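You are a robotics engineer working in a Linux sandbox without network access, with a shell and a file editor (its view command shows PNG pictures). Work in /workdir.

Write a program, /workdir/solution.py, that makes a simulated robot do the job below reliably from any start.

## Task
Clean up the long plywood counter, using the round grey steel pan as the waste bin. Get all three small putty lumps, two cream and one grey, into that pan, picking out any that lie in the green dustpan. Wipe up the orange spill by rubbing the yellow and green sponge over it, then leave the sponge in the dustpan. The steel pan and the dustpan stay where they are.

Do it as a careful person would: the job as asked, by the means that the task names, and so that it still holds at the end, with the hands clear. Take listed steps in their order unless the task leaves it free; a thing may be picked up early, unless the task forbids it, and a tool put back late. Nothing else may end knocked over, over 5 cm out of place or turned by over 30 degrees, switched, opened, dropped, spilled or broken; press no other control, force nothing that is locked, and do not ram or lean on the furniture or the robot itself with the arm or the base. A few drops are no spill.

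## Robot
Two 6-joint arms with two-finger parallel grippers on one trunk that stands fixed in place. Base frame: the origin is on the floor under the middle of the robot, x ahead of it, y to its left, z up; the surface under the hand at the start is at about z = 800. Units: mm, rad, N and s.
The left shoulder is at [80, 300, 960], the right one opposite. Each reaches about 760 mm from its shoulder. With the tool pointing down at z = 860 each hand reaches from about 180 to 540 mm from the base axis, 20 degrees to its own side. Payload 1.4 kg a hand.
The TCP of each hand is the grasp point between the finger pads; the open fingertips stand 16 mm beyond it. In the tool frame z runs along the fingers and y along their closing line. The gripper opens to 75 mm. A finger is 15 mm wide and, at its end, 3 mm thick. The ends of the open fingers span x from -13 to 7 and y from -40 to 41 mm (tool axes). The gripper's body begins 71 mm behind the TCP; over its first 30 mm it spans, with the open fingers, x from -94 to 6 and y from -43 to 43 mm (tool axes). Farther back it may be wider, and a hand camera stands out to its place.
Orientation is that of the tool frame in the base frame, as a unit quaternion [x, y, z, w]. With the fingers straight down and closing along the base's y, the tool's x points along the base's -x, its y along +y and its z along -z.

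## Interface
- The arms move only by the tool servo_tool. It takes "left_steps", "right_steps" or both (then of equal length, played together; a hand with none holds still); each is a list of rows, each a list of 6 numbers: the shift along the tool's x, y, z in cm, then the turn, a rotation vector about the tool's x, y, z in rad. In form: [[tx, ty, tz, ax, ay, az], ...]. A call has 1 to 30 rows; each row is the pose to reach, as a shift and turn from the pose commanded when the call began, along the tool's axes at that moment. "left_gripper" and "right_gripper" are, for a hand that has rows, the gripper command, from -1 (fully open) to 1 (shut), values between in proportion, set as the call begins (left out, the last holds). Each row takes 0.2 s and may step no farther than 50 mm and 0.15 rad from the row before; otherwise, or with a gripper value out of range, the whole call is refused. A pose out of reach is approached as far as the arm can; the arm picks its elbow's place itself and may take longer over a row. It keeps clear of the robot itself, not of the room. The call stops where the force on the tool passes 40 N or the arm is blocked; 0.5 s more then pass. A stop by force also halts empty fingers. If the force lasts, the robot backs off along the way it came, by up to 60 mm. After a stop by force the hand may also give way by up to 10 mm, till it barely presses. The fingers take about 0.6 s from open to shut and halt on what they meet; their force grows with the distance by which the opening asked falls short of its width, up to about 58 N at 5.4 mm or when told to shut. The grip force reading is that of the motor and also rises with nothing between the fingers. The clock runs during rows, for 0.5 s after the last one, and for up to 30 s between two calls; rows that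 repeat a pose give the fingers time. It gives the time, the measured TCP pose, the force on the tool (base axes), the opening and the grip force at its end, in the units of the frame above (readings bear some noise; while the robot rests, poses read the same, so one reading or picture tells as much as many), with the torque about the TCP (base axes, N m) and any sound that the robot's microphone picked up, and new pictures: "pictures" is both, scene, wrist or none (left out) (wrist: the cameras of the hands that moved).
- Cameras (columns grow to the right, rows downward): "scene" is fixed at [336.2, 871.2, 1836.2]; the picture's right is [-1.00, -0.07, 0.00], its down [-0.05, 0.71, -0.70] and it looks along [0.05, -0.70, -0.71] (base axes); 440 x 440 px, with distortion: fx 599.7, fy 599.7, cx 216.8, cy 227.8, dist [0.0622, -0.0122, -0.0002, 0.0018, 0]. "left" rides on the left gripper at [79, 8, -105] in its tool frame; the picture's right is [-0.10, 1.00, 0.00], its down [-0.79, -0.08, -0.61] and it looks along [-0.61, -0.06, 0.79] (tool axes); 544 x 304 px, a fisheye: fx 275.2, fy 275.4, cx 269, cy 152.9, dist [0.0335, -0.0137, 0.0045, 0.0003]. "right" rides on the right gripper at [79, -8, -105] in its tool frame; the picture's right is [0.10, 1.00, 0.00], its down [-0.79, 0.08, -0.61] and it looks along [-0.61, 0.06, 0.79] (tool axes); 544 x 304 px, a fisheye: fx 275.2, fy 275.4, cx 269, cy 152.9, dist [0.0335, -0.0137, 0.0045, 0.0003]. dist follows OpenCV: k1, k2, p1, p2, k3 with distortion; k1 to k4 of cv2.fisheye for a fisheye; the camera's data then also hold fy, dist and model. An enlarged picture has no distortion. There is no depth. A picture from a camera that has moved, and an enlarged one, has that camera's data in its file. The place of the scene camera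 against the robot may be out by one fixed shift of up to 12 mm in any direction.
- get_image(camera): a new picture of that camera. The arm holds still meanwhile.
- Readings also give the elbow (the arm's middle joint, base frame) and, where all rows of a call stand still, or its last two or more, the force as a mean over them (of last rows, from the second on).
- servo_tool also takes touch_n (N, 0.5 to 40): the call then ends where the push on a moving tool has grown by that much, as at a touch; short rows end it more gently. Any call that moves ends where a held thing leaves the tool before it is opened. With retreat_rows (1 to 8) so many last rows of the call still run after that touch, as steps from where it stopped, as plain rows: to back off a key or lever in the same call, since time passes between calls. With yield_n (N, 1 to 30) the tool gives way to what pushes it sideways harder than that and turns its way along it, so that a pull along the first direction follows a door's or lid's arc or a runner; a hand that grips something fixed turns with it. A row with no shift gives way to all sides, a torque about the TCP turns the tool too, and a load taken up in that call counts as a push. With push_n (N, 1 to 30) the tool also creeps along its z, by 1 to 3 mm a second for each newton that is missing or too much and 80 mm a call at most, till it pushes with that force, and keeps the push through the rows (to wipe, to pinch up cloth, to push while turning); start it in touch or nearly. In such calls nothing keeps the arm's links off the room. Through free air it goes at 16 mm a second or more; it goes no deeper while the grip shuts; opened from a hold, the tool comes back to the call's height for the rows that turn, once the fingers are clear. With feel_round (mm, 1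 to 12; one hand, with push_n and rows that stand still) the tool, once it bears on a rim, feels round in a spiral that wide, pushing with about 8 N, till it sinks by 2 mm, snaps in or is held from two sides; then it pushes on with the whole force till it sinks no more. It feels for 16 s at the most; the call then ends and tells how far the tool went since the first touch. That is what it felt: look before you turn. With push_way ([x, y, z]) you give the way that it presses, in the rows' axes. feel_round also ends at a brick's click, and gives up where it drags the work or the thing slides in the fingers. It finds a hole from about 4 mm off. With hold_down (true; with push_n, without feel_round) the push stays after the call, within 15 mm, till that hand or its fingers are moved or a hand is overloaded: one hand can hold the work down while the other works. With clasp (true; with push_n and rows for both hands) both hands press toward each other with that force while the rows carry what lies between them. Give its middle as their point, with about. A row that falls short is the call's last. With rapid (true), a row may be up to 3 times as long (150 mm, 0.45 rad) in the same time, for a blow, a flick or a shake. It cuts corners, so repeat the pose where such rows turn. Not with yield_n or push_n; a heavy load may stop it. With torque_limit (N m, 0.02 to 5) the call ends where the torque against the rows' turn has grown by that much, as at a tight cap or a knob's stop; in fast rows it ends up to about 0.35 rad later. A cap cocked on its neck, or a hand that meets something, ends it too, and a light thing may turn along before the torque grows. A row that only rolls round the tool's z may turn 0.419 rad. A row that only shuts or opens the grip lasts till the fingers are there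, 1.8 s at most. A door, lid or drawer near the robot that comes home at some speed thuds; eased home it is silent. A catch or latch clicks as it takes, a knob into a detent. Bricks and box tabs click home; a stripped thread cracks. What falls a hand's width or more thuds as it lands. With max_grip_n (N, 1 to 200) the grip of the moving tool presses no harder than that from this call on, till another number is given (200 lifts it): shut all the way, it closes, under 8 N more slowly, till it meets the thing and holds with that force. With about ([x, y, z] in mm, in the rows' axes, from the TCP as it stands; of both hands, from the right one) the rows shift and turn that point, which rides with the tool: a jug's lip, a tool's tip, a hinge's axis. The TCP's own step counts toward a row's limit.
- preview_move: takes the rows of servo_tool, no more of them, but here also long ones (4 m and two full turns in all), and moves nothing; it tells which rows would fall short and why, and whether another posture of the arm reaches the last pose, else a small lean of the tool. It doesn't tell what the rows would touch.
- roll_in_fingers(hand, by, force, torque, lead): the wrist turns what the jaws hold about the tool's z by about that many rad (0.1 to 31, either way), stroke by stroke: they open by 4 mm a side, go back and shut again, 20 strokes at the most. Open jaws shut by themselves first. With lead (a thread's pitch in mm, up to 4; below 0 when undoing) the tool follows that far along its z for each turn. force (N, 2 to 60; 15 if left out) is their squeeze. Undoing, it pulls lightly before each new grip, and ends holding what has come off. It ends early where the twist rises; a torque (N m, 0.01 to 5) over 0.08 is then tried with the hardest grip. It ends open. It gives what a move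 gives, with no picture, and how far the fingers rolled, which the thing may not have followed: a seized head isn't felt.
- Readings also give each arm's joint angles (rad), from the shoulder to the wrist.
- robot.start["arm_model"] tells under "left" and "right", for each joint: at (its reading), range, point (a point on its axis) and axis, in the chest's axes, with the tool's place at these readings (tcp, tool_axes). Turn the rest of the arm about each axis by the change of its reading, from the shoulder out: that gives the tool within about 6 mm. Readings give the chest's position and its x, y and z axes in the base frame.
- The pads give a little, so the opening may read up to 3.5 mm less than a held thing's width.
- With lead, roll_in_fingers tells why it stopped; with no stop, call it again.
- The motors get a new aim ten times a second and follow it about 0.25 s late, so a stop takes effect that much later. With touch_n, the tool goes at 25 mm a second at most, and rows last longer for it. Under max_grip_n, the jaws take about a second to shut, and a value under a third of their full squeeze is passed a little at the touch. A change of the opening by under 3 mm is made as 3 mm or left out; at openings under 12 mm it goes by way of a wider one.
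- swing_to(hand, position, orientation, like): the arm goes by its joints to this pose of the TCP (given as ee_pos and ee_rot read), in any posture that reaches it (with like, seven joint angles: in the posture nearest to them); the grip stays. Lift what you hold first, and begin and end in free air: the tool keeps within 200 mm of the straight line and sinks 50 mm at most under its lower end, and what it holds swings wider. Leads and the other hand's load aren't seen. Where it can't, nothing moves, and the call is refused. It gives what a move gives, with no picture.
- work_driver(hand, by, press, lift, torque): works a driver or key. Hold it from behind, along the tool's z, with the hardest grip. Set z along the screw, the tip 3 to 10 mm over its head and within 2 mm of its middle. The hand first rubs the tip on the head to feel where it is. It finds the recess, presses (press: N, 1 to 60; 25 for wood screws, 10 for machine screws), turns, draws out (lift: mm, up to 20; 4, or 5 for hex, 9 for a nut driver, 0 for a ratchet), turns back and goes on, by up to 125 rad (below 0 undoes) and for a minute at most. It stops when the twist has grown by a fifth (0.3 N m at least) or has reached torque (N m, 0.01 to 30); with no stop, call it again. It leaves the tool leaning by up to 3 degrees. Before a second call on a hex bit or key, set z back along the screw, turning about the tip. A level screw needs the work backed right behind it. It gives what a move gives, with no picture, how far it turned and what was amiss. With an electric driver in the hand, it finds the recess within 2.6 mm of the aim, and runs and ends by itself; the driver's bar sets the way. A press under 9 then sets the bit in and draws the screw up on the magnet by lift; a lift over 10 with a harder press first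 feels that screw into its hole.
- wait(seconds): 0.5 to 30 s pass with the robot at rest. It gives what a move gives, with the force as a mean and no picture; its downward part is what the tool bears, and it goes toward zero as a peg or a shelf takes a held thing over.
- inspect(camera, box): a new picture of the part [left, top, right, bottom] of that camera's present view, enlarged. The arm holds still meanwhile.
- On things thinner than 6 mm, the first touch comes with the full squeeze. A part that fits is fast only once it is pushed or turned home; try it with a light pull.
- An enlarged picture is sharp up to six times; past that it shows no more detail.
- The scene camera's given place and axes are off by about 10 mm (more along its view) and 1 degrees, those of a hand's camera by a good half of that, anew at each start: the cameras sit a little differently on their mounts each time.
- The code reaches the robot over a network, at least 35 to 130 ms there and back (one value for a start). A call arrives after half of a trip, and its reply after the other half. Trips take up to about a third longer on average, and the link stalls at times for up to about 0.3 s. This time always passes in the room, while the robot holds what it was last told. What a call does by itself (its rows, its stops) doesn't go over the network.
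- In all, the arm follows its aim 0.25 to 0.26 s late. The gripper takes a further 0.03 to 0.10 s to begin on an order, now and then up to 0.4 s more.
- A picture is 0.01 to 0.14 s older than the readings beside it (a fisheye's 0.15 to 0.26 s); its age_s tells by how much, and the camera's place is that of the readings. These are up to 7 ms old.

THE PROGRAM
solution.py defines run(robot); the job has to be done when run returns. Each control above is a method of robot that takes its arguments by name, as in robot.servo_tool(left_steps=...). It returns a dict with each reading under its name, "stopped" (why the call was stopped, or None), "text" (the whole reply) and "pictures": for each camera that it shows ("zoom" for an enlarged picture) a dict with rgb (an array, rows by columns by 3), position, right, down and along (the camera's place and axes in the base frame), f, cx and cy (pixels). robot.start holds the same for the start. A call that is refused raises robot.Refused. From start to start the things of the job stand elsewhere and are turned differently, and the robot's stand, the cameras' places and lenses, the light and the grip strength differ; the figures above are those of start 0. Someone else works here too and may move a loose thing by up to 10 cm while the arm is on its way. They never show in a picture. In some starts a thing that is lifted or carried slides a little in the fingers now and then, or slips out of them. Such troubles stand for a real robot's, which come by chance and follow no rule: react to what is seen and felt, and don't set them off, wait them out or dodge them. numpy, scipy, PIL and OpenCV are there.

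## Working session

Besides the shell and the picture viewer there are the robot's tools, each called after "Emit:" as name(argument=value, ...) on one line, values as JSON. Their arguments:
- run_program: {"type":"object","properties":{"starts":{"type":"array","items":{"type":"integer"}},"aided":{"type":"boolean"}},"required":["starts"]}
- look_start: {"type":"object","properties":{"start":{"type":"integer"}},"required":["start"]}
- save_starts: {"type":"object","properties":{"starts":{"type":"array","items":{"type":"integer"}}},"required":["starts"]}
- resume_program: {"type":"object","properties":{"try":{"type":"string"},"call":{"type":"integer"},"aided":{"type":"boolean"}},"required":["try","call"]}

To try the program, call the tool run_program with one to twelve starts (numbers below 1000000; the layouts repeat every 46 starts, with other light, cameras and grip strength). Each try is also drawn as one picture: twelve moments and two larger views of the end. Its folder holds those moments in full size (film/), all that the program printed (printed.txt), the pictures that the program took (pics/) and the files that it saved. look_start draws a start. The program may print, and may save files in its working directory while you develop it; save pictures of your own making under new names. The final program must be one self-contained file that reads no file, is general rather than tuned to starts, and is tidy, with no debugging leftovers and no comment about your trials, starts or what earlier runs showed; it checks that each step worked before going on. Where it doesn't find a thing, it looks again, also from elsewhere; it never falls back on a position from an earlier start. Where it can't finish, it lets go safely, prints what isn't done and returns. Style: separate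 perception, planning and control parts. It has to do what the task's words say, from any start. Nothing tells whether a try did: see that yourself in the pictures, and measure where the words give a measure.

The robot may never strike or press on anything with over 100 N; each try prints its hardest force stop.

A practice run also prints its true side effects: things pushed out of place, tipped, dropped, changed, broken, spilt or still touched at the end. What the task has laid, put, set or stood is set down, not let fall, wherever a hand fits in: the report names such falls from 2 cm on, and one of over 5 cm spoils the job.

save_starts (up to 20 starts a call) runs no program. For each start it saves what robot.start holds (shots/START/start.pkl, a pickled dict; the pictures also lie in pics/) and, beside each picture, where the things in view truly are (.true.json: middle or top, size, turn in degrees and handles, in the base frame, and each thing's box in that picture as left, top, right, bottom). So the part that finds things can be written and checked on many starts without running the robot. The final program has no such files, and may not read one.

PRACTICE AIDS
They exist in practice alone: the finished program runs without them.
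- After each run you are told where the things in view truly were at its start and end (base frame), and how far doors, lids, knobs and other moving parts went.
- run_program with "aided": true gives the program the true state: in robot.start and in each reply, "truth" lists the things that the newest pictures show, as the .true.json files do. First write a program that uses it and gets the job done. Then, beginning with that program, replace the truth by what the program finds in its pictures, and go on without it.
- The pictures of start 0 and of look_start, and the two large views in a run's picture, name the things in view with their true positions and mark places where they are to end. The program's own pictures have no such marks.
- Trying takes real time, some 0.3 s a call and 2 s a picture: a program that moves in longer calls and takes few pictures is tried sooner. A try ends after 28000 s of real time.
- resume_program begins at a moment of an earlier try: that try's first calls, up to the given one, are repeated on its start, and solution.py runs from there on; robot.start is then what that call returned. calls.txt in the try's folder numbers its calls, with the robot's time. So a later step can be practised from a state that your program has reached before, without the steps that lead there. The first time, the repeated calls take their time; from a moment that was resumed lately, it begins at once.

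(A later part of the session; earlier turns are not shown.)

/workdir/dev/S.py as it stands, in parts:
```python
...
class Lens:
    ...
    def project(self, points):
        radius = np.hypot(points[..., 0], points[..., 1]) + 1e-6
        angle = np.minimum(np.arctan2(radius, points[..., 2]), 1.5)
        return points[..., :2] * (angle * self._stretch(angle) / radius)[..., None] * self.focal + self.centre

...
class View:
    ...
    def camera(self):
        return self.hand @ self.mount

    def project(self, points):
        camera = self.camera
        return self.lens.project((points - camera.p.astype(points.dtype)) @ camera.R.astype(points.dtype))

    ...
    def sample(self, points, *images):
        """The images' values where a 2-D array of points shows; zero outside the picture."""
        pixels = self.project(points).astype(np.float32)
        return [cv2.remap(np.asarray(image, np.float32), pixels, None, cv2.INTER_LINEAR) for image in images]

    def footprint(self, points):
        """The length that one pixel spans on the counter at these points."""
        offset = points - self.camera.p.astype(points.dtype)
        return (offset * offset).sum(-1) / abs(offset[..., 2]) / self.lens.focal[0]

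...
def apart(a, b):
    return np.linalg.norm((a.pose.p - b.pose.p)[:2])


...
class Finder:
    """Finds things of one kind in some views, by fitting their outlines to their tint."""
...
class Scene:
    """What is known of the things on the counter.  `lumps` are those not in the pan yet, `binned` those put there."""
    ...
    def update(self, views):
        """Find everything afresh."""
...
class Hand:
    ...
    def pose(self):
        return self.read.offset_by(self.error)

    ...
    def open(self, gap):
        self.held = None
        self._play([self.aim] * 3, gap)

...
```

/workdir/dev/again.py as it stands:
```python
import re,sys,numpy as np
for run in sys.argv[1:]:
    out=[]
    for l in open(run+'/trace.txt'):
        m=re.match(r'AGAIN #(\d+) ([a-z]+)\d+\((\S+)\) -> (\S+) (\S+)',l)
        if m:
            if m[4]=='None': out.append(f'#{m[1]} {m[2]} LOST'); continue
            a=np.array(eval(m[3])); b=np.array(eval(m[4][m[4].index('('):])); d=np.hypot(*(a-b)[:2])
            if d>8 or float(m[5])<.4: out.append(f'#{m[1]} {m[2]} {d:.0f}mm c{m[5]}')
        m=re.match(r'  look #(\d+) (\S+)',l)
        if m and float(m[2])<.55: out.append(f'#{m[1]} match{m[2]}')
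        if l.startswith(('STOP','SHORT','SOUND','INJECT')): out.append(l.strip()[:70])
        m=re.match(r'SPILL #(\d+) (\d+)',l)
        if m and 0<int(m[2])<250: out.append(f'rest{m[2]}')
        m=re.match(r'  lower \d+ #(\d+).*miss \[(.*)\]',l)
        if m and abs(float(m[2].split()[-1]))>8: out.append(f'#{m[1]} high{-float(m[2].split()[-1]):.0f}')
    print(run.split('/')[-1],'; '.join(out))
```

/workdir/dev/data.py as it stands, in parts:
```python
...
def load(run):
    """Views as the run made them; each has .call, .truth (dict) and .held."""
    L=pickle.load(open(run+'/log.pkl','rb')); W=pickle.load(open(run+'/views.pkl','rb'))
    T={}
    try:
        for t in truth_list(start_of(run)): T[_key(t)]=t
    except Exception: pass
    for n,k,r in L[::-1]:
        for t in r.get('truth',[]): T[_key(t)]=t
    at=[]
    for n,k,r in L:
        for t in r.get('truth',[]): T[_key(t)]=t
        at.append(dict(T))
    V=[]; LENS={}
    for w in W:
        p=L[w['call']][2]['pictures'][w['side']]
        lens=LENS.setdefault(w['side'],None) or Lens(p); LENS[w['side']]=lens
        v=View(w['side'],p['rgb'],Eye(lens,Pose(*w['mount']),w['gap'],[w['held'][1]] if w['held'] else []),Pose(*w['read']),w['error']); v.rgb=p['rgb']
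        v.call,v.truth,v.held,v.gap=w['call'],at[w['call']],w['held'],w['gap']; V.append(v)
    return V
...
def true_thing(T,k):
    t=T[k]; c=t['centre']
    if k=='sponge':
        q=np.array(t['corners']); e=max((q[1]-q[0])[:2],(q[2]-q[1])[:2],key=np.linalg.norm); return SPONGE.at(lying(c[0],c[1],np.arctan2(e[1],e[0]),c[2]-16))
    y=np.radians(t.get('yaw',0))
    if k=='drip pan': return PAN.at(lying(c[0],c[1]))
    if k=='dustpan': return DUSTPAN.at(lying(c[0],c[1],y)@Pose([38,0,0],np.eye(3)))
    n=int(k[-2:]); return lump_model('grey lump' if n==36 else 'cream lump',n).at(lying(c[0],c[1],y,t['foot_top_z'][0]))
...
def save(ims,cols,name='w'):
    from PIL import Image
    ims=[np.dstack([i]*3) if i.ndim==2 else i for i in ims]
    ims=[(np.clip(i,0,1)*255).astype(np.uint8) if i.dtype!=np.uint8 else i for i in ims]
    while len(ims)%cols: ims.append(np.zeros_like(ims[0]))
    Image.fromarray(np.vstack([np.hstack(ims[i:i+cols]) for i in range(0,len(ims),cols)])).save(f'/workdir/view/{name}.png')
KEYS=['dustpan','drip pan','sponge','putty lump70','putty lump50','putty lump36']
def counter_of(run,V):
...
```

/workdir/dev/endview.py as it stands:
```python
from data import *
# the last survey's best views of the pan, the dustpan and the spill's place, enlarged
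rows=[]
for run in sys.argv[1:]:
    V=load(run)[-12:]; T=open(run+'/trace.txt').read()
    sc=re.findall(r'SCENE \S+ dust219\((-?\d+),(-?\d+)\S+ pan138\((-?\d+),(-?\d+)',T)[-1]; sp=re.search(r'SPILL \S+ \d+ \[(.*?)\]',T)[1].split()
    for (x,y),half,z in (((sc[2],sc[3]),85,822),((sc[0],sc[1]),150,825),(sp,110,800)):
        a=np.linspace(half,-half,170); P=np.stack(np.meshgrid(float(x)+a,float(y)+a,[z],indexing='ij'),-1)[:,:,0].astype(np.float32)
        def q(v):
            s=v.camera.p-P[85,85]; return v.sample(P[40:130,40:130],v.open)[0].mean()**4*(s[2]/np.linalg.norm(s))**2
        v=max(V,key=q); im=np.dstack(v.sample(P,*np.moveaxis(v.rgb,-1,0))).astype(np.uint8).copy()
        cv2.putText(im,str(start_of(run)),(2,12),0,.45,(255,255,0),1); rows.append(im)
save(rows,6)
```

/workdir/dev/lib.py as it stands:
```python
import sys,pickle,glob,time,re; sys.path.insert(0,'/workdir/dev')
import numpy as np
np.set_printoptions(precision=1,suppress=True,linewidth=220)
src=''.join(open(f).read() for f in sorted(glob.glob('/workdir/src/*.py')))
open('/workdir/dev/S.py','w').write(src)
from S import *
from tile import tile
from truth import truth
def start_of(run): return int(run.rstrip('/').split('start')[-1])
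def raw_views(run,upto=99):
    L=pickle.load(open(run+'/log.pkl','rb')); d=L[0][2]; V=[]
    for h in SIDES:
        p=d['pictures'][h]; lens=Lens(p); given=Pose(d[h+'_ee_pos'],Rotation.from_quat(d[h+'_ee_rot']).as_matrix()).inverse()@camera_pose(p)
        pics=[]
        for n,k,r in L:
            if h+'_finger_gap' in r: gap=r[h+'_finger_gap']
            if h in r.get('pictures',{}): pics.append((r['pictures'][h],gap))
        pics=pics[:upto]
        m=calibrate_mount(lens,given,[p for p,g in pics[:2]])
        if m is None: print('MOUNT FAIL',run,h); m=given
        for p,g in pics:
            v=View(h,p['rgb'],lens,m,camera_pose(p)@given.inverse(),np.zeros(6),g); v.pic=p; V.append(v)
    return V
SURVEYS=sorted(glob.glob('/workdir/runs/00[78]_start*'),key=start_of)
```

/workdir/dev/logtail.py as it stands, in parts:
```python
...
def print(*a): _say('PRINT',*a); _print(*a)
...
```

Emit:
run_program(starts=[315,330,333,339,340,342,343])

```text
start 315: the program ran to its end; ended at 582 s after 293 calls; force stops 0; side effects: none; picture: runs/030_start315/film.png
truly, at the start (base frame, mm): putty lump middle [550.0, -270.0, 818.0], turned -90.0 degrees; drip pan middle [645.0, 25.0, 825.0], turned -130.0 degrees; putty lump middle [549.0, 301.0, 810.0], turned -122.0 degrees; putty lump middle [394.0, 202.0, 807.0], turned -112.0 degrees; sponge middle [473.0, -49.0, 816.0]; dustpan middle [512.0, -270.0, 832.0], turned 0.0 degrees; disc sander switch middle [476.0, 530.0, 871.0], slid to -0.0 (shut 0.0, open 12.0); disc sander middle [473.0, 536.0, 856.0], turned -58.0 degrees; masonry bit middle [770.0, 199.0, 805.0], turned -82.0 degrees
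truly, at the end (base frame, mm): putty lump middle [650.0, 43.0, 818.0], turned 82.0 degrees; drip pan middle [645.0, 25.0, 825.0], turned -130.0 degrees; putty lump middle [658.0, 0.0, 814.0], turned -177.0 degrees; putty lump middle [647.0, -22.0, 811.0], turned 177.0 degrees; sponge middle [560.0, -262.0, 820.0]; dustpan middle [512.0, -270.0, 832.0], turned 0.0 degrees; disc sander switch middle [476.0, 530.0, 871.0], slid to -0.0 (shut 0.0, open 12.0); disc sander middle [473.0, 536.0, 856.0], turned -58.0 degrees
truly, parts that move: disc sander switch slides from 0 (shut) to 12 (open) mm: -0 at the start, -0 to -0 on the way, -0 at the end
Done.

start 330: the program ran to its end; ended at 907 s after 435 calls; force stops 0; side effects: none; picture: runs/030_start330/film.png
truly, at the start (base frame, mm): putty lump middle [451.0, -269.0, 818.0], turned -91.0 degrees; drip pan middle [550.0, -38.0, 825.0], turned 10.0 degrees; putty lump middle [518.0, 176.0, 810.0], turned 68.0 degrees; putty lump middle [367.0, 215.0, 807.0], turned 143.0 degrees; sponge middle [380.0, -66.0, 816.0]; dustpan middle [413.0, -268.0, 832.0], turned -1.0 degrees; disc sander switch middle [376.0, 530.0, 871.0], slid to -0.0 (shut 0.0, open 12.0); disc sander middle [373.0, 536.0, 856.0], turned -58.0 degrees; masonry bit middle [670.0, 199.0, 805.0], turned -82.0 degrees
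truly, at the end (base frame, mm): putty lump middle [565.0, -42.0, 818.0], turned -148.0 degrees; drip pan middle [551.0, -38.0, 825.0], turned 10.0 degrees; putty lump middle [514.0, -20.0, 814.0], turned -122.0 degrees; putty lump middle [561.0, -79.0, 811.0], turned 170.0 degrees; sponge middle [454.0, -273.0, 820.0]; dustpan middle [413.0, -268.0, 832.0], turned -1.0 degrees; disc sander switch middle [376.0, 530.0, 871.0], slid to -0.0 (shut 0.0, open 12.0); disc sander middle [373.0, 536.0, 856.0], turned -58.0 degrees
truly, parts that move: disc sander switch slides from 0 (shut) to 12 (open) mm: -0 at the start, -0 to -0 on the way, -0 at the end
Setback: there is no way to take the grey lump
Setback: the fingers missed the grey lump
Setback: the fingers missed the grey lump
Done.

start 333: the program ran to its end; ended at 579 s after 289 calls; force stops 0; side effects: none; picture: runs/030_start333/film.png
truly, at the start (base frame, mm): putty lump middle [550.0, -320.0, 818.0], turned -90.0 degrees; drip pan middle [615.0, 30.0, 825.0], turned -1.0 degrees; putty lump middle [507.0, 137.0, 810.0], turned -99.0 degrees; putty lump middle [551.0, 212.0, 807.0], turned 81.0 degrees; sponge middle [428.0, -85.0, 816.0]; dustpan middle [512.0, -320.0, 832.0], turned 0.0 degrees; disc sander switch middle [476.0, 480.0, 871.0], slid to -0.0 (shut 0.0, open 12.0); disc sander middle [473.0, 486.0, 856.0], turned -58.0 degrees; masonry bit middle [770.0, 149.0, 805.0], turned -82.0 degrees
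truly, at the end (base frame, mm): putty lump middle [626.0, 20.0, 818.0], turned -135.0 degrees; drip pan middle [615.0, 30.0, 825.0], turned -1.0 degrees; putty lump middle [619.0, 63.0, 814.0], turned -66.0 degrees; putty lump middle [651.0, 0.0, 811.0], turned 53.0 degrees; sponge middle [569.0, -322.0, 820.0]; dustpan middle [512.0, -320.0, 832.0], turned 0.0 degrees; disc sander switch middle [476.0, 480.0, 871.0], slid to -0.0 (shut 0.0, open 12.0); disc sander middle [473.0, 486.0, 856.0], turned -58.0 degrees; chalk line reel middle [423.0, 745.0, 813.0], turned -80.0 degrees
truly, parts that move: disc sander switch slides from 0 (shut) to 12 (open) mm: -0 at the start, -0 to -0 on the way, -0 at the end
Done.

start 339: the program ran to its end; ended at 670 s after 338 calls; force stops 0; side effects: none; picture: runs/030_start339/film.png
truly, at the start (base frame, mm): putty lump middle [500.0, -270.0, 818.0], turned -90.0 degrees; drip pan middle [572.0, 8.0, 825.0], turned -157.0 degrees; putty lump middle [457.0, 224.0, 810.0], turned -56.0 degrees; putty lump middle [361.0, 182.0, 807.0], turned 149.0 degrees; sponge middle [386.0, -77.0, 816.0]; dustpan middle [462.0, -270.0, 832.0], turned 0.0 degrees; disc sander switch middle [426.0, 530.0, 871.0], slid to -0.0 (shut 0.0, open 12.0); disc sander middle [423.0, 536.0, 856.0], turned -58.0 degrees; masonry bit middle [720.0, 199.0, 805.0], turned -82.0 degrees
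truly, at the end (base frame, mm): putty lump middle [594.0, 21.0, 818.0], turned 57.0 degrees; drip pan middle [573.0, 8.0, 825.0], turned -157.0 degrees; putty lump middle [585.0, -19.0, 814.0], turned 19.0 degrees; putty lump middle [554.0, 5.0, 811.0], turned 136.0 degrees; sponge middle [498.0, -271.0, 820.0]; dustpan middle [462.0, -270.0, 832.0], turned 0.0 degrees; disc sander switch middle [426.0, 530.0, 871.0], slid to -0.0 (shut 0.0, open 12.0); disc sander middle [423.0, 536.0, 856.0], turned -58.0 degrees
truly, parts that move: disc sander switch slides from 0 (shut) to 12 (open) mm: -0 at the start, -0 to -0 on the way, -0 at the end
Setback: the fingers missed the grey lump
Done.

start 340: the program ran to its end; ended at 584 s after 280 calls; force stops 0; side effects: none; picture: runs/030_start340/film.png
truly, at the start (base frame, mm): putty lump middle [450.0, -320.0, 818.0], turned -90.0 degrees; drip pan middle [580.0, -77.0, 825.0], turned -27.0 degrees; putty lump middle [471.0, 157.0, 810.0], turned 103.0 degrees; putty lump middle [374.0, 180.0, 807.0], turned -178.0 degrees; sponge middle [300.0, -115.0, 816.0]; dustpan middle [412.0, -320.0, 832.0], turned 0.0 degrees; disc sander switch middle [376.0, 480.0, 871.0], slid to -0.0 (shut 0.0, open 12.0); disc sander middle [373.0, 486.0, 856.0], turned -58.0 degrees; masonry bit middle [670.0, 149.0, 805.0], turned -82.0 degrees
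truly, at the end (base frame, mm): putty lump middle [575.0, -81.0, 826.0], turned 22.0 degrees; drip pan middle [580.0, -77.0, 825.0], turned -27.0 degrees; putty lump middle [610.0, -95.0, 814.0], turned 127.0 degrees; sponge middle [457.0, -324.0, 820.0]; dustpan middle [412.0, -320.0, 832.0], turned 0.0 degrees; disc sander switch middle [376.0, 480.0, 871.0], slid to -0.0 (shut 0.0, open 12.0); disc sander middle [373.0, 486.0, 856.0], turned -58.0 degrees; chalk line reel middle [323.0, 745.0, 813.0], turned -80.0 degrees
truly, parts that move: disc sander switch slides from 0 (shut) to 12 (open) mm: -0 at the start, -0 to -0 on the way, -0 at the end
Done.

start 342: the program ran to its end; ended at 553 s after 279 calls; force stops 0; side effects: none; picture: runs/030_start342/film.png
truly, at the start (base frame, mm): putty lump middle [450.0, -269.0, 818.0], turned -91.0 degrees; drip pan middle [584.0, 27.0, 825.0], turned -100.0 degrees; putty lump middle [492.0, 184.0, 810.0], turned -84.0 degrees; putty lump middle [378.0, 247.0, 807.0], turned 91.0 degrees; sponge middle [341.0, -61.0, 816.0]; dustpan middle [412.0, -268.0, 832.0], turned -1.0 degrees; disc sander switch middle [376.0, 530.0, 871.0], slid to -0.0 (shut 0.0, open 12.0); disc sander middle [373.0, 536.0, 856.0], turned -58.0 degrees; masonry bit middle [670.0, 199.0, 805.0], turned -82.0 degrees
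truly, at the end (base frame, mm): putty lump middle [610.0, 35.0, 829.0], turned -129.0 degrees; drip pan middle [584.0, 27.0, 825.0], turned -100.0 degrees; putty lump middle [591.0, 32.0, 814.0], turned -24.0 degrees; putty lump middle [579.0, 12.0, 811.0], turned 151.0 degrees; sponge middle [446.0, -271.0, 820.0]; dustpan middle [412.0, -268.0, 832.0], turned -1.0 degrees; disc sander switch middle [376.0, 530.0, 871.0], slid to -0.0 (shut 0.0, open 12.0); disc sander middle [373.0, 536.0, 856.0], turned -58.0 degrees
truly, parts that move: disc sander switch slides from 0 (shut) to 12 (open) mm: -0 at the start, -0 to -0 on the way, -0 at the end
Done.

start 343: the program ran to its end; ended at 563 s after 289 calls; force stops 0; side effects: putty lump was let fall 2 cm into its place; picture: runs/030_start343/film.png
truly, at the start (base frame, mm): putty lump middle [500.0, -220.0, 818.0], turned -90.0 degrees; drip pan middle [580.0, 29.0, 825.0], turned 20.0 degrees; putty lump middle [426.0, 306.0, 810.0], turned -179.0 degrees; putty lump middle [498.0, 277.0, 807.0], turned 170.0 degrees; sponge middle [376.0, -12.0, 816.0]; dustpan middle [462.0, -220.0, 832.0], turned 0.0 degrees; disc sander switch middle [426.0, 580.0, 871.0], slid to -0.0 (shut 0.0, open 12.0); disc sander middle [423.0, 586.0, 856.0], turned -58.0 degrees; masonry bit middle [720.0, 249.0, 805.0], turned -82.0 degrees
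truly, at the end (base frame, mm): putty lump middle [589.0, 45.0, 822.0], turned 153.0 degrees; drip pan middle [581.0, 29.0, 825.0], turned 20.0 degrees; putty lump middle [602.0, 4.0, 814.0], turned 139.0 degrees; putty lump middle [562.0, 22.0, 811.0], turned 135.0 degrees; sponge middle [516.0, -222.0, 820.0]; dustpan middle [462.0, -220.0, 832.0], turned 0.0 degrees; disc sander switch middle [426.0, 580.0, 871.0], slid to -0.0 (shut 0.0, open 12.0); disc sander middle [423.0, 586.0, 856.0], turned -58.0 degrees
truly, parts that move: disc sander switch slides from 0 (shut) to 12 (open) mm: -0 at the start, -0 to -0 on the way, -0 at the end
Done.
```

```bash
cd /workdir/dev; python3 again.py ../runs/030_* | cut -c1-400; python3 endview.py ../runs/030_*; grep -E "SEARCH|AGAIN|SCENE|PRINT|SQUEEZE" ../runs/030_start330/trace.txt | cut -c1-260
```

```text
030_start315 #241 match0.53; #241 spon 11mm c0.88
030_start330 #86 grey 8mm c0.36; #92 grey 2mm c0.36; #147 grey 3mm c0.27; #150 grey 1mm c0.23; #201 grey 2mm c0.25; #204 grey 1mm c0.29; #289 high13
030_start333 
030_start339 #47 grey 4mm c0.25; #51 grey 6mm c0.31; #55 grey 1mm c0.30; #108 grey 4mm c0.27; #112 grey 1mm c0.25; #144 crea 1mm c0.36
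030_start340 #48 grey 4mm c0.33; #51 grey 3mm c0.30
030_start342 #105 high13; #133 high15; #228 spon 12mm c0.63
030_start343 #139 high14
  SEARCH 14 0.88 dust219(453,-269,-1)
  SEARCH 14 0.92 pan138(548,-38,0) 0.24 pan138(384,444,0) 0.04 pan138(295,203,0)
  SEARCH 14 0.75 spon90(378,-66,99) 0.18 spon90(332,-285,-1) 0.11 spon90(479,-328,-162)
  SEARCH 14 0.25 spon90(327,-276,-5) 0.24 spon90(372,-69,110) 0.10 spon90(476,-324,34)
  SEARCH 14 0.98 crea66(452,-272,87) 0.87 crea48(514,176,72) 0.19 crea41(716,-453,82) 0.17 crea40(746,420,114)
  SEARCH 14 0.26 grey36(348,-228,71) 0.26 grey36(340,128,101) 0.22 grey36(288,288,19) 0.21 grey36(360,213,173)
SCENE #44 dust219(453,-269,-1) pan138(548,-38,0) spon90(378,-66,99) crea66(452,-272,87) crea48(514,176,72) grey36(348,-228,71) binned 0 spill 318 clutter 6329 []
PRINT Setback: there is no way to take the grey lump
  SEARCH 12 0.87 dust219(452,-268,-1)
  SEARCH 12 0.92 pan138(548,-37,0) 0.23 pan138(386,454,0) 0.05 pan138(404,-208,0)
  SEARCH 12 0.79 spon90(378,-66,100) 0.18 spon90(328,-284,-3) 0.12 spon90(481,-328,-158)
  SEARCH 12 0.26 spon90(374,-68,114) 0.24 spon90(327,-276,-1) 0.16 spon90(498,-317,79)
  SEARCH 12 0.96 crea67(452,-272,-94) 0.86 crea48(514,176,70) 0.19 crea43(715,-454,-101) 0.14 crea43(744,417,106)
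  SEARCH 12 0.28 grey36(346,-228,-3) 0.27 grey36(340,126,104) 0.24 grey36(288,288,-153) 0.23 grey36(359,214,162)
SCENE #82 dust219(452,-268,-1) pan138(548,-37,0) spon90(378,-66,100) crea67(452,-272,-94) crea48(514,176,70) grey36(340,126,104) binned 0 spill 406 clutter 5658 []
  SEARCH 1 0.37 grey36(342,118,108) 0.23 grey36(348,214,103)
AGAIN #86 grey36(340,126,104) -> grey36(342,118,103) 0.36
  SEARCH 1 0.36 grey36(342,116,109) 0.04 grey36(364,36,170)
AGAIN #92 grey36(342,118,103) -> grey36(342,116,100) 0.36
SQUEEZE #102 t216 r [341.5 114.1 818.9] lag [  2.5  -5.4 -15.9] gap 0.0 0.8
PRINT Setback: the fingers missed the grey lump
  SEARCH 12 0.87 dust219(454,-270,-1)
  SEARCH 12 0.92 pan138(548,-37,0) 0.24 pan138(385,450,0) 0.08 pan138(404,-208,0)
  SEARCH 12 0.81 spon90(378,-66,-81) 0.18 spon90(328,-284,-3) 0.12 spon90(481,-326,33)
  SEARCH 12 0.30 spon90(375,-68,117) 0.25 spon90(328,-278,177) 0.17 spon90(500,-320,87)
  SEARCH 12 0.96 crea67(452,-272,87) 0.85 crea48(514,176,-109) 0.19 crea40(716,-453,79) 0.14 crea46(741,414,99)
  SEARCH 12 0.27 grey36(339,126,106) 0.25 grey36(288,288,30) 0.24 grey36(348,-226,65) 0.24 grey36(347,-348,11)
SCENE #144 dust219(454,-270,-1) pan138(548,-37,0) spon90(378,-66,-81) crea67(452,-272,87) crea48(514,176,-109) grey36(288,288,30) binned 0 spill 405 clutter 5743 []
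  SEARCH 1 0.33 grey36(358,215,-13) 0.21 grey36(336,182,116)
AGAIN #147 grey36(288,288,30) -> grey36(286,290,30) 0.27
  SEARCH 1 0.33 grey36(358,215,-11) 0.00 grey36(396,248,120)
AGAIN #150 grey36(286,290,30) -> grey36(286,289,26) 0.23
SQUEEZE #157 t330 l [297.  272.8 817.3] lag [-15.2  16.  -14. ] gap 0.0 43.4
PRINT Setback: the fingers missed the grey lump
  SEARCH 12 0.88 dust219(452,-270,-1)
  SEARCH 12 0.92 pan138(547,-38,0) 0.24 pan138(386,448,0) 0.06 pan138(404,-208,0)
  SEARCH 12 0.80 spon90(378,-66,99) 0.19 spon90(332,-284,0) 0.12 spon90(483,-326,32)
  SEARCH 12 0.31 spon90(375,-67,117) 0.24 spon90(328,-276,0) 0.17 spon90(500,-324,86)
  SEARCH 12 0.96 crea66(452,-272,89) 0.86 crea47(514,176,71) 0.19 crea40(717,-452,-96) 0.14 crea48(742,414,-85)
  SEARCH 12 0.28 grey36(340,124,114) 0.28 grey36(346,-226,-155) 0.26 grey36(287,290,-147) 0.24 grey36(360,213,170)
SCENE #198 dust219(452,-270,-1) pan138(547,-38,0) spon90(378,-66,99) crea66(452,-272,89) crea47(514,176,71) grey36(360,213,170) binned 0 spill 405 clutter 5963 []
  SEARCH 1 0.33 grey36(337,130,-89) 0.25 grey36(359,216,-17)
AGAIN #201 grey36(360,213,170) -> grey36(360,215,164) 0.25
  SEARCH 1 0.33 grey36(339,126,-170) 0.29 grey36(359,214,163)
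AGAIN #204 grey36(360,215,164) -> grey36(359,214,166) 0.29
SQUEEZE #212 t439 l [359.9 216.3 818.3] lag [ -5.3  -2.6 -17.3] gap 23.8 17.2
AGAIN #216 pan138(547,-38,0) -> pan138(547,-36,0) 0.76
AGAIN #233 crea47(514,176,71) -> crea47(514,176,69) 1.12
AGAIN #237 crea47(514,176,69) -> crea47(514,176,69) 1.10
SQUEEZE #243 t500 l [506.2 177.9 820.1] lag [  9.   -2.7 -15. ] gap 26.2 16.8
AGAIN #248 pan138(547,-36,0) -> pan138(547,-38,0) 0.81
AGAIN #265 crea66(452,-272,89) -> crea66(451,-272,86) 1.17
AGAIN #269 crea66(451,-272,86) -> crea66(451,-270,86) 1.15
SQUEEZE #274 t575 r [ 451.4 -270.6  822.1] lag [-2.5  0.6 -6.3] gap 37.2 17.1
AGAIN #278 pan138(547,-38,0) -> pan138(546,-38,0) 0.88
  SEARCH 12 0.92 dust219(450,-270,-1)
  SEARCH 12 0.82 pan138(548,-37,0) 0.23 pan138(388,454,0) 0.06 pan138(404,-208,0)
  SEARCH 12 0.80 spon90(378,-66,99) 0.18 spon90(330,-284,-3) 0.08 spon90(474,-328,8)
  SEARCH 12 0.37 spon90(376,-67,121) 0.26 spon90(325,-274,178) 0.11 spon90(484,-324,59)
  SEARCH 12 0.19 crea41(716,-454,-97) 0.14 crea40(746,418,-72) 0.10 crea51(359,341,82) 0.05 crea60(366,190,95)
  SEARCH 12 0.27 grey36(339,125,-69) 0.27 grey36(344,-228,170) 0.24 grey36(288,287,-156) 0.22 grey36(570,-372,73)
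SCENE #331 dust219(450,-270,-1) pan138(548,-37,0) spon90(378,-66,99) binned 3 spill 406 clutter 5810 []
AGAIN #335 spon90(378,-66,99) -> spon90(380,-69,98) 0.85
AGAIN #339 spon90(380,-69,98) -> spon90(380,-68,98) 0.87
SQUEEZE #343 t739 r [378.3 -69.5 823. ] lag [-0.1 -1.6 -3.1] gap 37.9 9.1
AGAIN #366 dust219(450,-270,-1) -> dust219(454,-274,-1) 0.79
AGAIN #383 spon90(454,-273,-0) -> spon90(450,-271,1) 0.88
  SEARCH 12 0.90 dust219(452,-269,-1)
  SEARCH 12 0.82 pan138(548,-38,0) 0.23 pan138(385,452,0) -0.00 pan138(444,-212,0)
  SEARCH 12 0.77 spon90(455,-274,-1) 0.17 spon90(324,-284,-3) 0.13 spon90(436,-162,135)
  SEARCH 12 0.30 spon90(449,-270,178) 0.23 spon90(330,-276,0)
  SEARCH 12 0.19 crea40(716,-452,-93) 0.13 crea45(743,416,99) 0.10 crea49(360,342,83) 0.06 crea60(756,160,88)
  SEARCH 12 0.28 grey36(348,-226,29) 0.27 grey36(340,124,107) 0.24 grey36(288,288,24) 0.19 grey36(718,-452,-97)
SCENE #435 dust219(452,-269,-1) pan138(548,-38,0) spon90(455,-274,-1) binned 3 spill 0 clutter 5727 []
PRINT Done.
```

View /workdir/view/w.png

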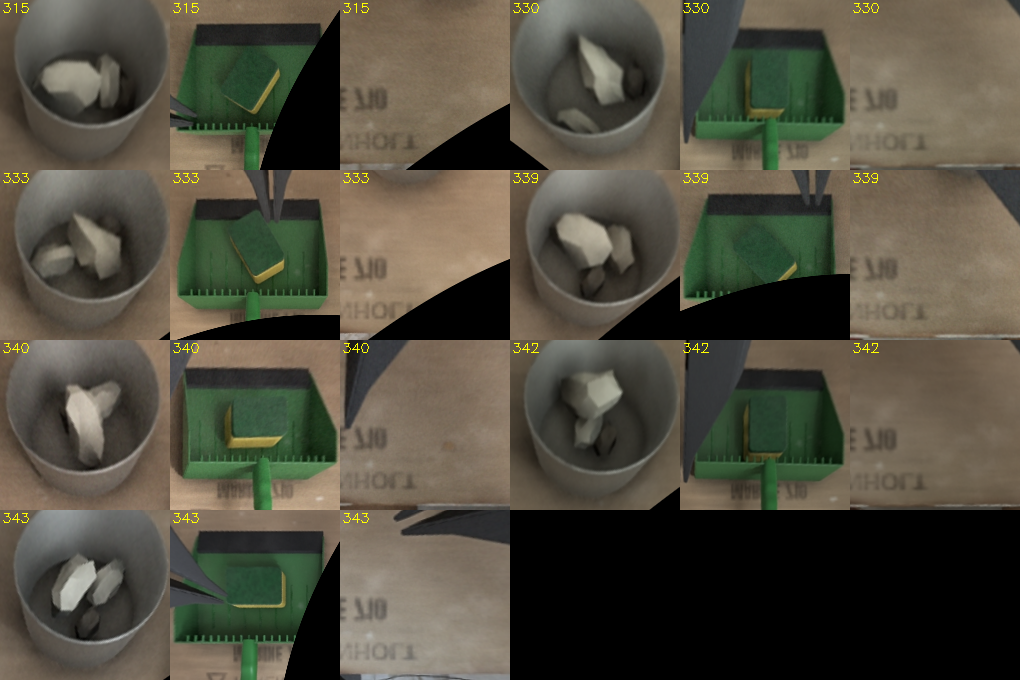

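```bash
cd /workdir/dev; grep -E "SPILL" ../runs/030_start340/trace.txt; grep -E "SEARCH.*grey|AGAIN.*grey|PRINT|SQUEEZE" ../runs/030_start339/trace.txt | head -20 | cut -c1-200; cat show.py; cat t_scene.py; cat > t_g.py <<'EOF'
from data import *
ims=[]
for run,pts in (('../runs/030_start330',[(362,214),(340,126),(288,288),(348,-228)]),('../runs/030_start339',[(357,181)])):
    V=load(run)[:14]
    for x,y in pts:
        P=np.array([x,y,805.]); vs=[v for v in V if v.open[tuple(np.clip(v.project(P).astype(int)[::-1],0,[303,543]))]]
        vs=sorted(vs,key=lambda v:v.footprint(P))[:5]; row=[]
        for v in vs:
            g=np.stack(np.meshgrid(np.linspace(x+50,x-50,200),np.linspace(y+50,y-50,200),[800.],indexing='ij'),-1)[:,:,0].astype(np.float32)
            row.append(np.clip(v.sample(g,v.rgb)[0]*1.3,0,255).astype(np.uint8))
        row+=[np.zeros((200,200,3),np.uint8)]*(5-len(row)); ims+=row
save(ims,5)
EOF
python3 t_g.py
```

```text
SPILL #44 325 [360.9   8. ]
SPILL #174 399 [361.4   8.4]
SPILL #206 0 
SPILL #280 0 
  SEARCH 14 0.26 grey36(390,122,-134) 0.25 grey36(358,180,163) 0.24 grey36(396,-231,87) 0.22 grey36(336,288,30)
  SEARCH 1 0.45 grey36(356,178,161) 0.00 grey36(368,28,120)
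AGAIN #47 grey36(390,122,-134) -> grey36(386,122,-79) 0.25
  SEARCH 1 0.37 grey36(390,122,-145) 0.27 grey36(364,186,73)
AGAIN #51 grey36(386,122,-79) -> grey36(388,128,-86) 0.31
  SEARCH 1 0.35 grey36(390,124,-176)
AGAIN #55 grey36(388,128,-86) -> grey36(389,129,-75) 0.30
SQUEEZE #64 t133 l [390.4 128.5 817.8] lag [ -5.1   2.3 -16.7] gap 0.7 2.4
PRINT Setback: the fingers missed the grey lump
  SEARCH 12 0.32 grey36(358,179,162) 0.25 grey36(390,124,-151) 0.22 grey36(337,288,27) 0.21 grey36(394,-231,86)
  SEARCH 1 0.27 grey36(354,181,162) 0.00 grey36(400,68,120)
AGAIN #108 grey36(358,179,162) -> grey36(354,181,163) 0.27
  SEARCH 1 0.16 grey36(436,230,63) 0.00 grey36(392,68,120)
AGAIN #112 grey36(354,181,163) -> grey36(354,180,166) 0.25
SQUEEZE #119 t248 l [355.3 180.9 818.4] lag [ -4.    0.7 -16.3] gap 18.8 19.6
SQUEEZE #147 t294 l [452.6 221.5 818.4] lag [-2.9  1.2 -6.6] gap 26.3 19.5
SQUEEZE #177 t353 r [ 497.5 -269.7  821.6] lag [-2.7 -0.3 -5.8] gap 37.2 19.6
  SEARCH 12 0.26 grey36(390,121,-131) 0.23 grey36(338,288,24) 0.23 grey36(392,-346,162) 0.21 grey36(394,-233,-93)
SQUEEZE #245 t509 r [384.5 -84.9 826.9] lag [-0.4 -1.2 -4.1] gap 37.2 9.5
  SEARCH 12 0.23 grey36(388,123,-69) 0.22 grey36(336,288,36) 0.20 grey36(394,-232,-92) 0.18 grey36(392,-348,150)
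from data import *
# show.py run calls... : the views with the scene as the last SCENE line before them had it
run=sys.argv[1]; calls=list(map(int,sys.argv[2:])); V=load(run); T=open(run+'/trace.txt').read().split('\n')
def parse(tok):
    m=re.match(r'([a-z]+)(\d+)\((-?\d+),(-?\d+),(-?\d+)\)',tok)
    if not m: return None
    k,l,x,y,a=m.groups(); M={'dust':DUSTPAN,'pan':PAN,'spon':SPONGE}.get(k) or lump_model('grey lump' if k=='grey' else 'cream lump',float(l))
    return M.at(lying(float(x),float(y),np.radians(float(a))))
ims=[]
for c in calls:
    v=min(V,key=lambda v:abs(v.call-c)); sc=[]
    for l in T:
        if l.startswith('SCENE') and (int(l.split()[1][1:])<=c or not sc): sc=[t for t in map(parse,l.split()) if t]
    im=draw(v,sc)
    for l in T:
        if l.startswith(f'AGAIN #{v.call} ') and parse(l.split()[4]): draw(v,[parse(l.split()[4])],(0,255,255),im)
    im[~v.open]=(im[~v.open]*.6+[0,0,60]).astype(np.uint8)
    cv2.putText(im,f'{v.call} {v.side} {v.hand.p.round()}',(3,14),0,.5,(255,255,0),1); ims.append(im)
save(ims,3 if len(ims)>4 else 2)
from data import *
import S
LOG={}; s0=Finder.search
def s1(s,t,*a,**k):
    r=s0(s,t,*a,**k); LOG[t.kind]=r; return r
Finder.search=s1
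def show(t,T):
    d=t.pose.p-T.pose.p; dy=np.degrees((t.yaw-T.yaw+np.pi/2)%np.pi-np.pi/2)
    return f"({d[0]:.0f},{d[1]:.0f},{0 if t.kind=='pan' else dy:.0f})"
def report(sc,V,kinds):
    T={k:true_thing(V[-1].truth,k) for k in KEYS}; off=T['dustpan'].pose.p-[500,-270,800]; line=''
    for kind,R in LOG.items():
        if kind[0] not in kinds: continue
        line+=f' |{kind[0]}'; n=0
        for c,r in R:
            t=min([t for t in T.values() if t.kind==kind],key=lambda t:np.linalg.norm(t.pose.p-r.pose.p))
            ok=np.linalg.norm(t.pose.p-r.pose.p)<25
            n+=not ok
            if ok or n==1: line+=f' {c:.2f}'+(show(r,t) if ok else f'[{r.pose.p[0]-off[0]:.0f},{r.pose.p[1]-off[1]:.0f}]'*int(c>.25 and kind[0] in 'cg'))
    return line.replace('0.','.')+f' {len(sc.spill)}'
if __name__=='__main__':
  for run in sys.argv[1:]:
    V=load(run); sc=Scene(counter_of(run,V)); sc.update(V[:14]); line=report(sc,V[:14],'cg'); u=sc.unseen()
    i=next(i for i,v in enumerate(V) if v.held and v.held[0]=='sponge')-2
    sc.binned=sc.lumps; sc.update(V[i-12:i]); print(f'{start_of(run):3d}',line,u,'||',report(sc,V[i-12:i],'pcg'),len(sc.lumps),flush=True)
```

View /workdir/view/w.png

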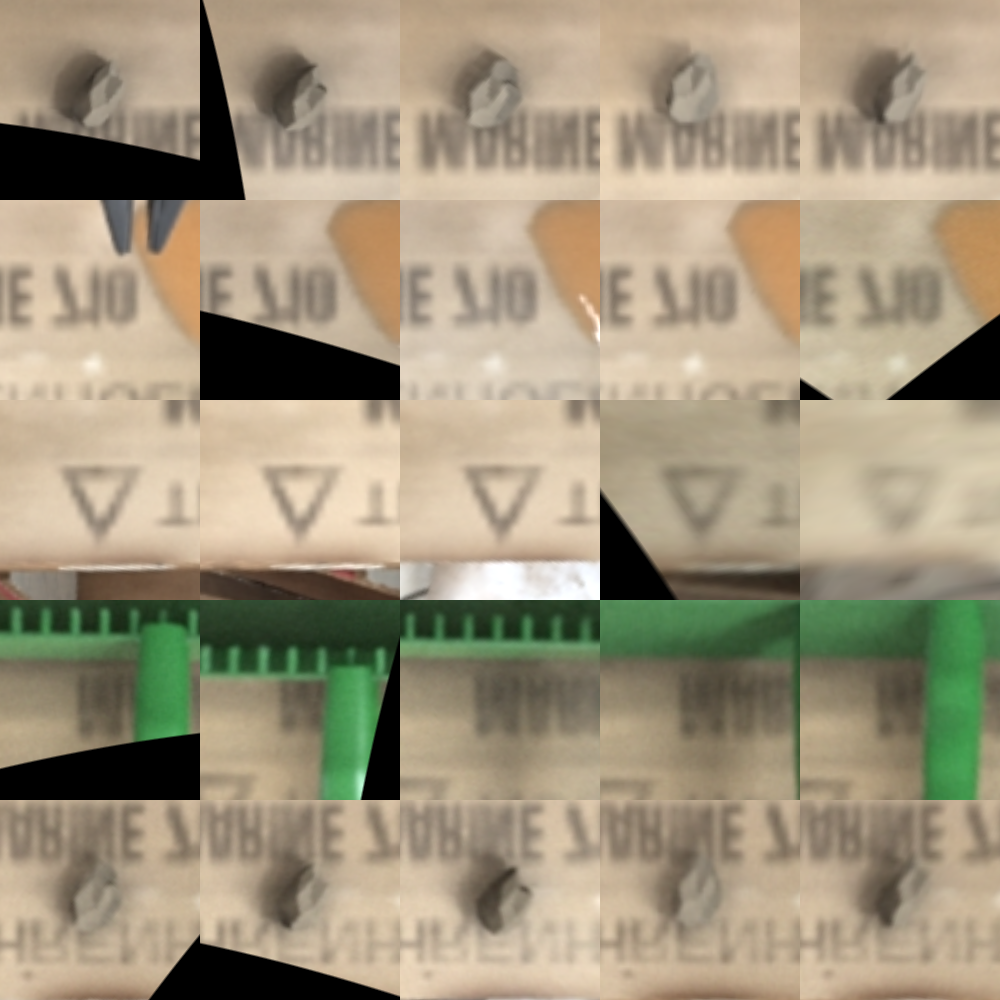

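```bash
cd /workdir/dev; ls -d ../runs/0*/ | while read d; do [ -f $d/views.pkl ] && echo -n "$(basename $d) "; done; echo; cat > t_flat.py <<'EOF'
from data import *
import os,copy
LOG={}; s0=Finder.search
def s1(s,t,*a,**k):
    r=s0(s,t,*a,**k); LOG[t.kind]=(r,s); return r
Finder.search=s1
for run in sys.argv[1:]:
    out=f'/tmp/flat_{os.path.basename(run.rstrip("/"))}.pkl'
    if os.path.exists(out): continue
    try:
        V=load(run); T=true_thing(V[0].truth,'putty lump36')
    except Exception as e: print(run,repr(e)); continue
    V=V[:14]; sc=Scene(counter_of(run,V)); sc.update(V); R,F=LOG['grey lump']; rec=[]
    for c,t in R:
        o=np.arange(-36,36.1,1.0); g=np.stack(np.meshgrid(o,o,[0],indexing='ij'),-1)[:,:,0]
        P={}
        for dz in (0,10):
            pts=(g+[*t.pose.p[:2],800+dz]).astype(np.float32)
            P[dz]=[tuple(v.sample(pts,v.grain,u))+(float(v.footprint(t.middle)),v.camera.p) for v,u in zip(V,F.usable)]
            P[dz]=[p for p in P[dz] if p[1].mean()>.3]
        rec.append(dict(c=c,d=apart(t,T),p=t.pose.p,P=P))
    pickle.dump(rec,open(out,'wb')); print(run,[(round(float(r['c']),2),int(r['d'])) for r in rec[:5]],flush=True)
EOF
ls -d ../runs/02[0-4]_* ../runs/030_* > /tmp/l; (timeout 550 python3 t_flat.py $(awk 'NR%2' /tmp/l) > /tmp/o1 2>&1 &  timeout 550 python3 t_flat.py $(awk 'NR%2==0' /tmp/l) > /tmp/o2 2>&1; wait); cat /tmp/o1 /tmp/o2
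```

```text
010_start0 010_start43 011_start0 011_start34 011_start43 011_start5 012_start0 013_start0 013_start12 013_start15 013_start19 013_start28 013_start3 013_start32 013_start34 014_start1 014_start15 014_start19 014_start2 014_start22 014_start39 014_start7 014_start9 015_start101 015_start102 016_start104 016_start105 016_start121 016_start126 016_start135 016_start97 018_start150 018_start151 018_start152 018_start153 018_start154 019_start160 019_start161 019_start162 019_start163 019_start164 021_start255 022_start230 022_start231 022_start232 022_start233 022_start234 023_start236 023_start237 023_start249 023_start257 023_start266 024_start295 024_start303 024_start308 024_start314 024_start315 024_start317 024_start318 030_start315 030_start330 030_start333 030_start339 030_start340 030_start342 030_start343 
../runs/021_start255 KeyError('putty lump36')
../runs/022_start231 KeyError('putty lump36')
../runs/022_start233 KeyError('putty lump36')
../runs/023_start236 KeyError('putty lump36')
../runs/023_start249 KeyError('putty lump36')
../runs/023_start266 KeyError('putty lump36')
../runs/024_start303 KeyError('putty lump36')
../runs/024_start314 KeyError('putty lump36')
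../runs/024_start317 KeyError('putty lump36')
../runs/030_start315 KeyError('putty lump36')
../runs/030_start333 KeyError('putty lump36')
../runs/030_start340 KeyError('putty lump36')
../runs/030_start343 KeyError('putty lump36')
../runs/022_start230 KeyError('putty lump36')
../runs/022_start232 KeyError('putty lump36')
../runs/022_start234 KeyError('putty lump36')
../runs/023_start237 KeyError('putty lump36')
../runs/023_start257 KeyError('putty lump36')
../runs/024_start295 KeyError('putty lump36')
../runs/024_start308 KeyError('putty lump36')
../runs/024_start315 KeyError('putty lump36')
../runs/024_start318 KeyError('putty lump36')
../runs/030_start330 KeyError('putty lump36')
../runs/030_start339 KeyError('putty lump36')
../runs/030_start342 KeyError('putty lump36')
```

```bash
cd /workdir/dev; ls ../shots | tr '\n' ' '; sed -i 's/truth_list(start_of(run))/truth_list(start_of(run)%46)/' data.py; ls -d ../runs/01[5689]_* ../runs/02[0-4]_* ../runs/030_* | grep -v 030_start315 > /tmp/l; (timeout 560 python3 t_flat.py $(awk 'NR%2' /tmp/l) > /tmp/o1 2>&1 &  timeout 560 python3 t_flat.py $(awk 'NR%2==0' /tmp/l) > /tmp/o2 2>&1; wait); cat /tmp/o1 /tmp/o2
```

```text
0 1 10 11 12 13 14 15 16 17 18 19 2 20 21 22 23 24 25 26 27 28 29 3 30 31 32 33 34 35 36 37 38 39 4 40 41 42 43 44 45 46 47 48 49 5 50 51 52 53 54 55 56 57 58 59 6 7 8 9 ../runs/015_start101 [(0.39, 1), (0.21, 384), (0.2, 496), (0.18, 315), (0.14, 68)]
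../runs/016_start104 [(0.79, 3), (0.25, 213), (0.23, 563), (0.19, 681), (0.15, 718)]
../runs/016_start121 [(0.86, 3), (0.26, 156), (0.25, 475), (0.25, 591), (0.23, 175)]
../runs/016_start135 [(0.85, 4), (0.26, 144), (0.22, 413), (0.17, 534), (0.15, 141)]
../runs/018_start150 [(0.74, 4), (0.28, 213), (0.23, 557), (0.21, 719), (0.19, 682)]
../runs/018_start152 [(0.51, 5), (0.33, 133), (0.27, 481), (0.21, 603), (0.21, 74)]
../runs/018_start154 [(0.84, 3), (0.35, 143), (0.28, 190), (0.27, 157), (0.26, 498)]
../runs/019_start161 [(0.38, 2), (0.25, 113), (0.2, 467), (0.17, 807), (0.17, 660)]
../runs/019_start163 [(0.62, 3), (0.28, 191), (0.22, 665), (0.21, 540), (0.19, 717)]
../runs/021_start255 [(0.61, 1), (0.31, 194), (0.25, 81), (0.2, 92), (0.17, 709)]
../runs/022_start231 [(0.28, 89), (0.26, 4), (0.24, 442), (0.19, 754), (0.19, 102)]
../runs/022_start233 [(0.38, 5), (0.2, 145), (0.2, 49), (0.17, 63), (0.15, 495)]
../runs/023_start236 [(0.66, 3), (0.22, 205), (0.2, 678), (0.2, 717), (0.18, 563)]
../runs/023_start249 [(0.79, 5), (0.38, 210), (0.3, 163), (0.25, 551), (0.24, 669)]
../runs/023_start266 [(0.41, 3), (0.28, 458), (0.24, 394), (0.21, 514), (0.16, 573)]
../runs/024_start303 [(0.62, 6), (0.22, 174), (0.21, 650), (0.18, 531), (0.17, 702)]
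../runs/024_start314 [(0.89, 1), (0.26, 148), (0.23, 493), (0.21, 608), (0.18, 103)]
../runs/024_start317 [(0.77, 6), (0.26, 566), (0.26, 186), (0.25, 159), (0.22, 124)]
../runs/030_start330 [(0.26, 443), (0.26, 90), (0.23, 107), (0.2, 8), (0.2, 618)]
../runs/030_start339 [(0.26, 66), (0.25, 4), (0.24, 414), (0.22, 108), (0.21, 530)]
../runs/015_start102 [(0.84, 5), (0.3, 175), (0.23, 582), (0.21, 152), (0.19, 466)]
../runs/016_start105 [(0.49, 3), (0.27, 431), (0.27, 80), (0.24, 123), (0.19, 549)]
../runs/016_start126 [(0.67, 8), (0.3, 190), (0.23, 664), (0.22, 92), (0.22, 136)]
../runs/016_start97 [(0.65, 6), (0.3, 215), (0.21, 160), (0.21, 554), (0.19, 686)]
../runs/018_start151 [(0.5, 2), (0.29, 429), (0.26, 80), (0.23, 551), (0.13, 34)]
../runs/018_start153 [(0.35, 4), (0.23, 61), (0.22, 110), (0.2, 529), (0.19, 605)]
../runs/019_start160 [(0.58, 2), (0.28, 674), (0.27, 200), (0.21, 733), (0.19, 560)]
../runs/019_start162 [(0.84, 6), (0.25, 436), (0.24, 150), (0.21, 549), (0.19, 216)]
../runs/019_start164 [(0.63, 3), (0.31, 563), (0.22, 601), (0.19, 132), (0.19, 485)]
../runs/022_start230 [(0.52, 4), (0.23, 69), (0.21, 759), (0.19, 463), (0.18, 530)]
../runs/022_start232 [(0.32, 5), (0.26, 390), (0.23, 508), (0.19, 469), (0.19, 729)]
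../runs/022_start234 [(0.71, 6), (0.32, 170), (0.23, 514), (0.22, 633), (0.21, 113)]
../runs/023_start237 [(0.53, 4), (0.2, 113), (0.19, 55), (0.19, 66), (0.18, 582)]
../runs/023_start257 [(0.6, 5), (0.23, 174), (0.21, 533), (0.2, 649), (0.17, 698)]
../runs/024_start295 [(0.81, 4), (0.37, 209), (0.28, 167), (0.22, 140), (0.21, 548)]
../runs/024_start308 [(0.85, 6), (0.27, 464), (0.24, 153), (0.23, 135), (0.22, 584)]
../runs/024_start315 [(0.52, 6), (0.26, 83), (0.24, 432), (0.22, 552), (0.21, 48)]
../runs/024_start318 [(0.55, 8), (0.23, 585), (0.22, 129), (0.15, 620), (0.08, 78)]
../runs/030_start333 [(0.96, 6), (0.26, 166), (0.22, 615), (0.21, 175), (0.17, 638)]
../runs/030_start340 [(0.27, 6), (0.23, 105), (0.21, 104), (0.2, 625), (0.15, 464)]
```

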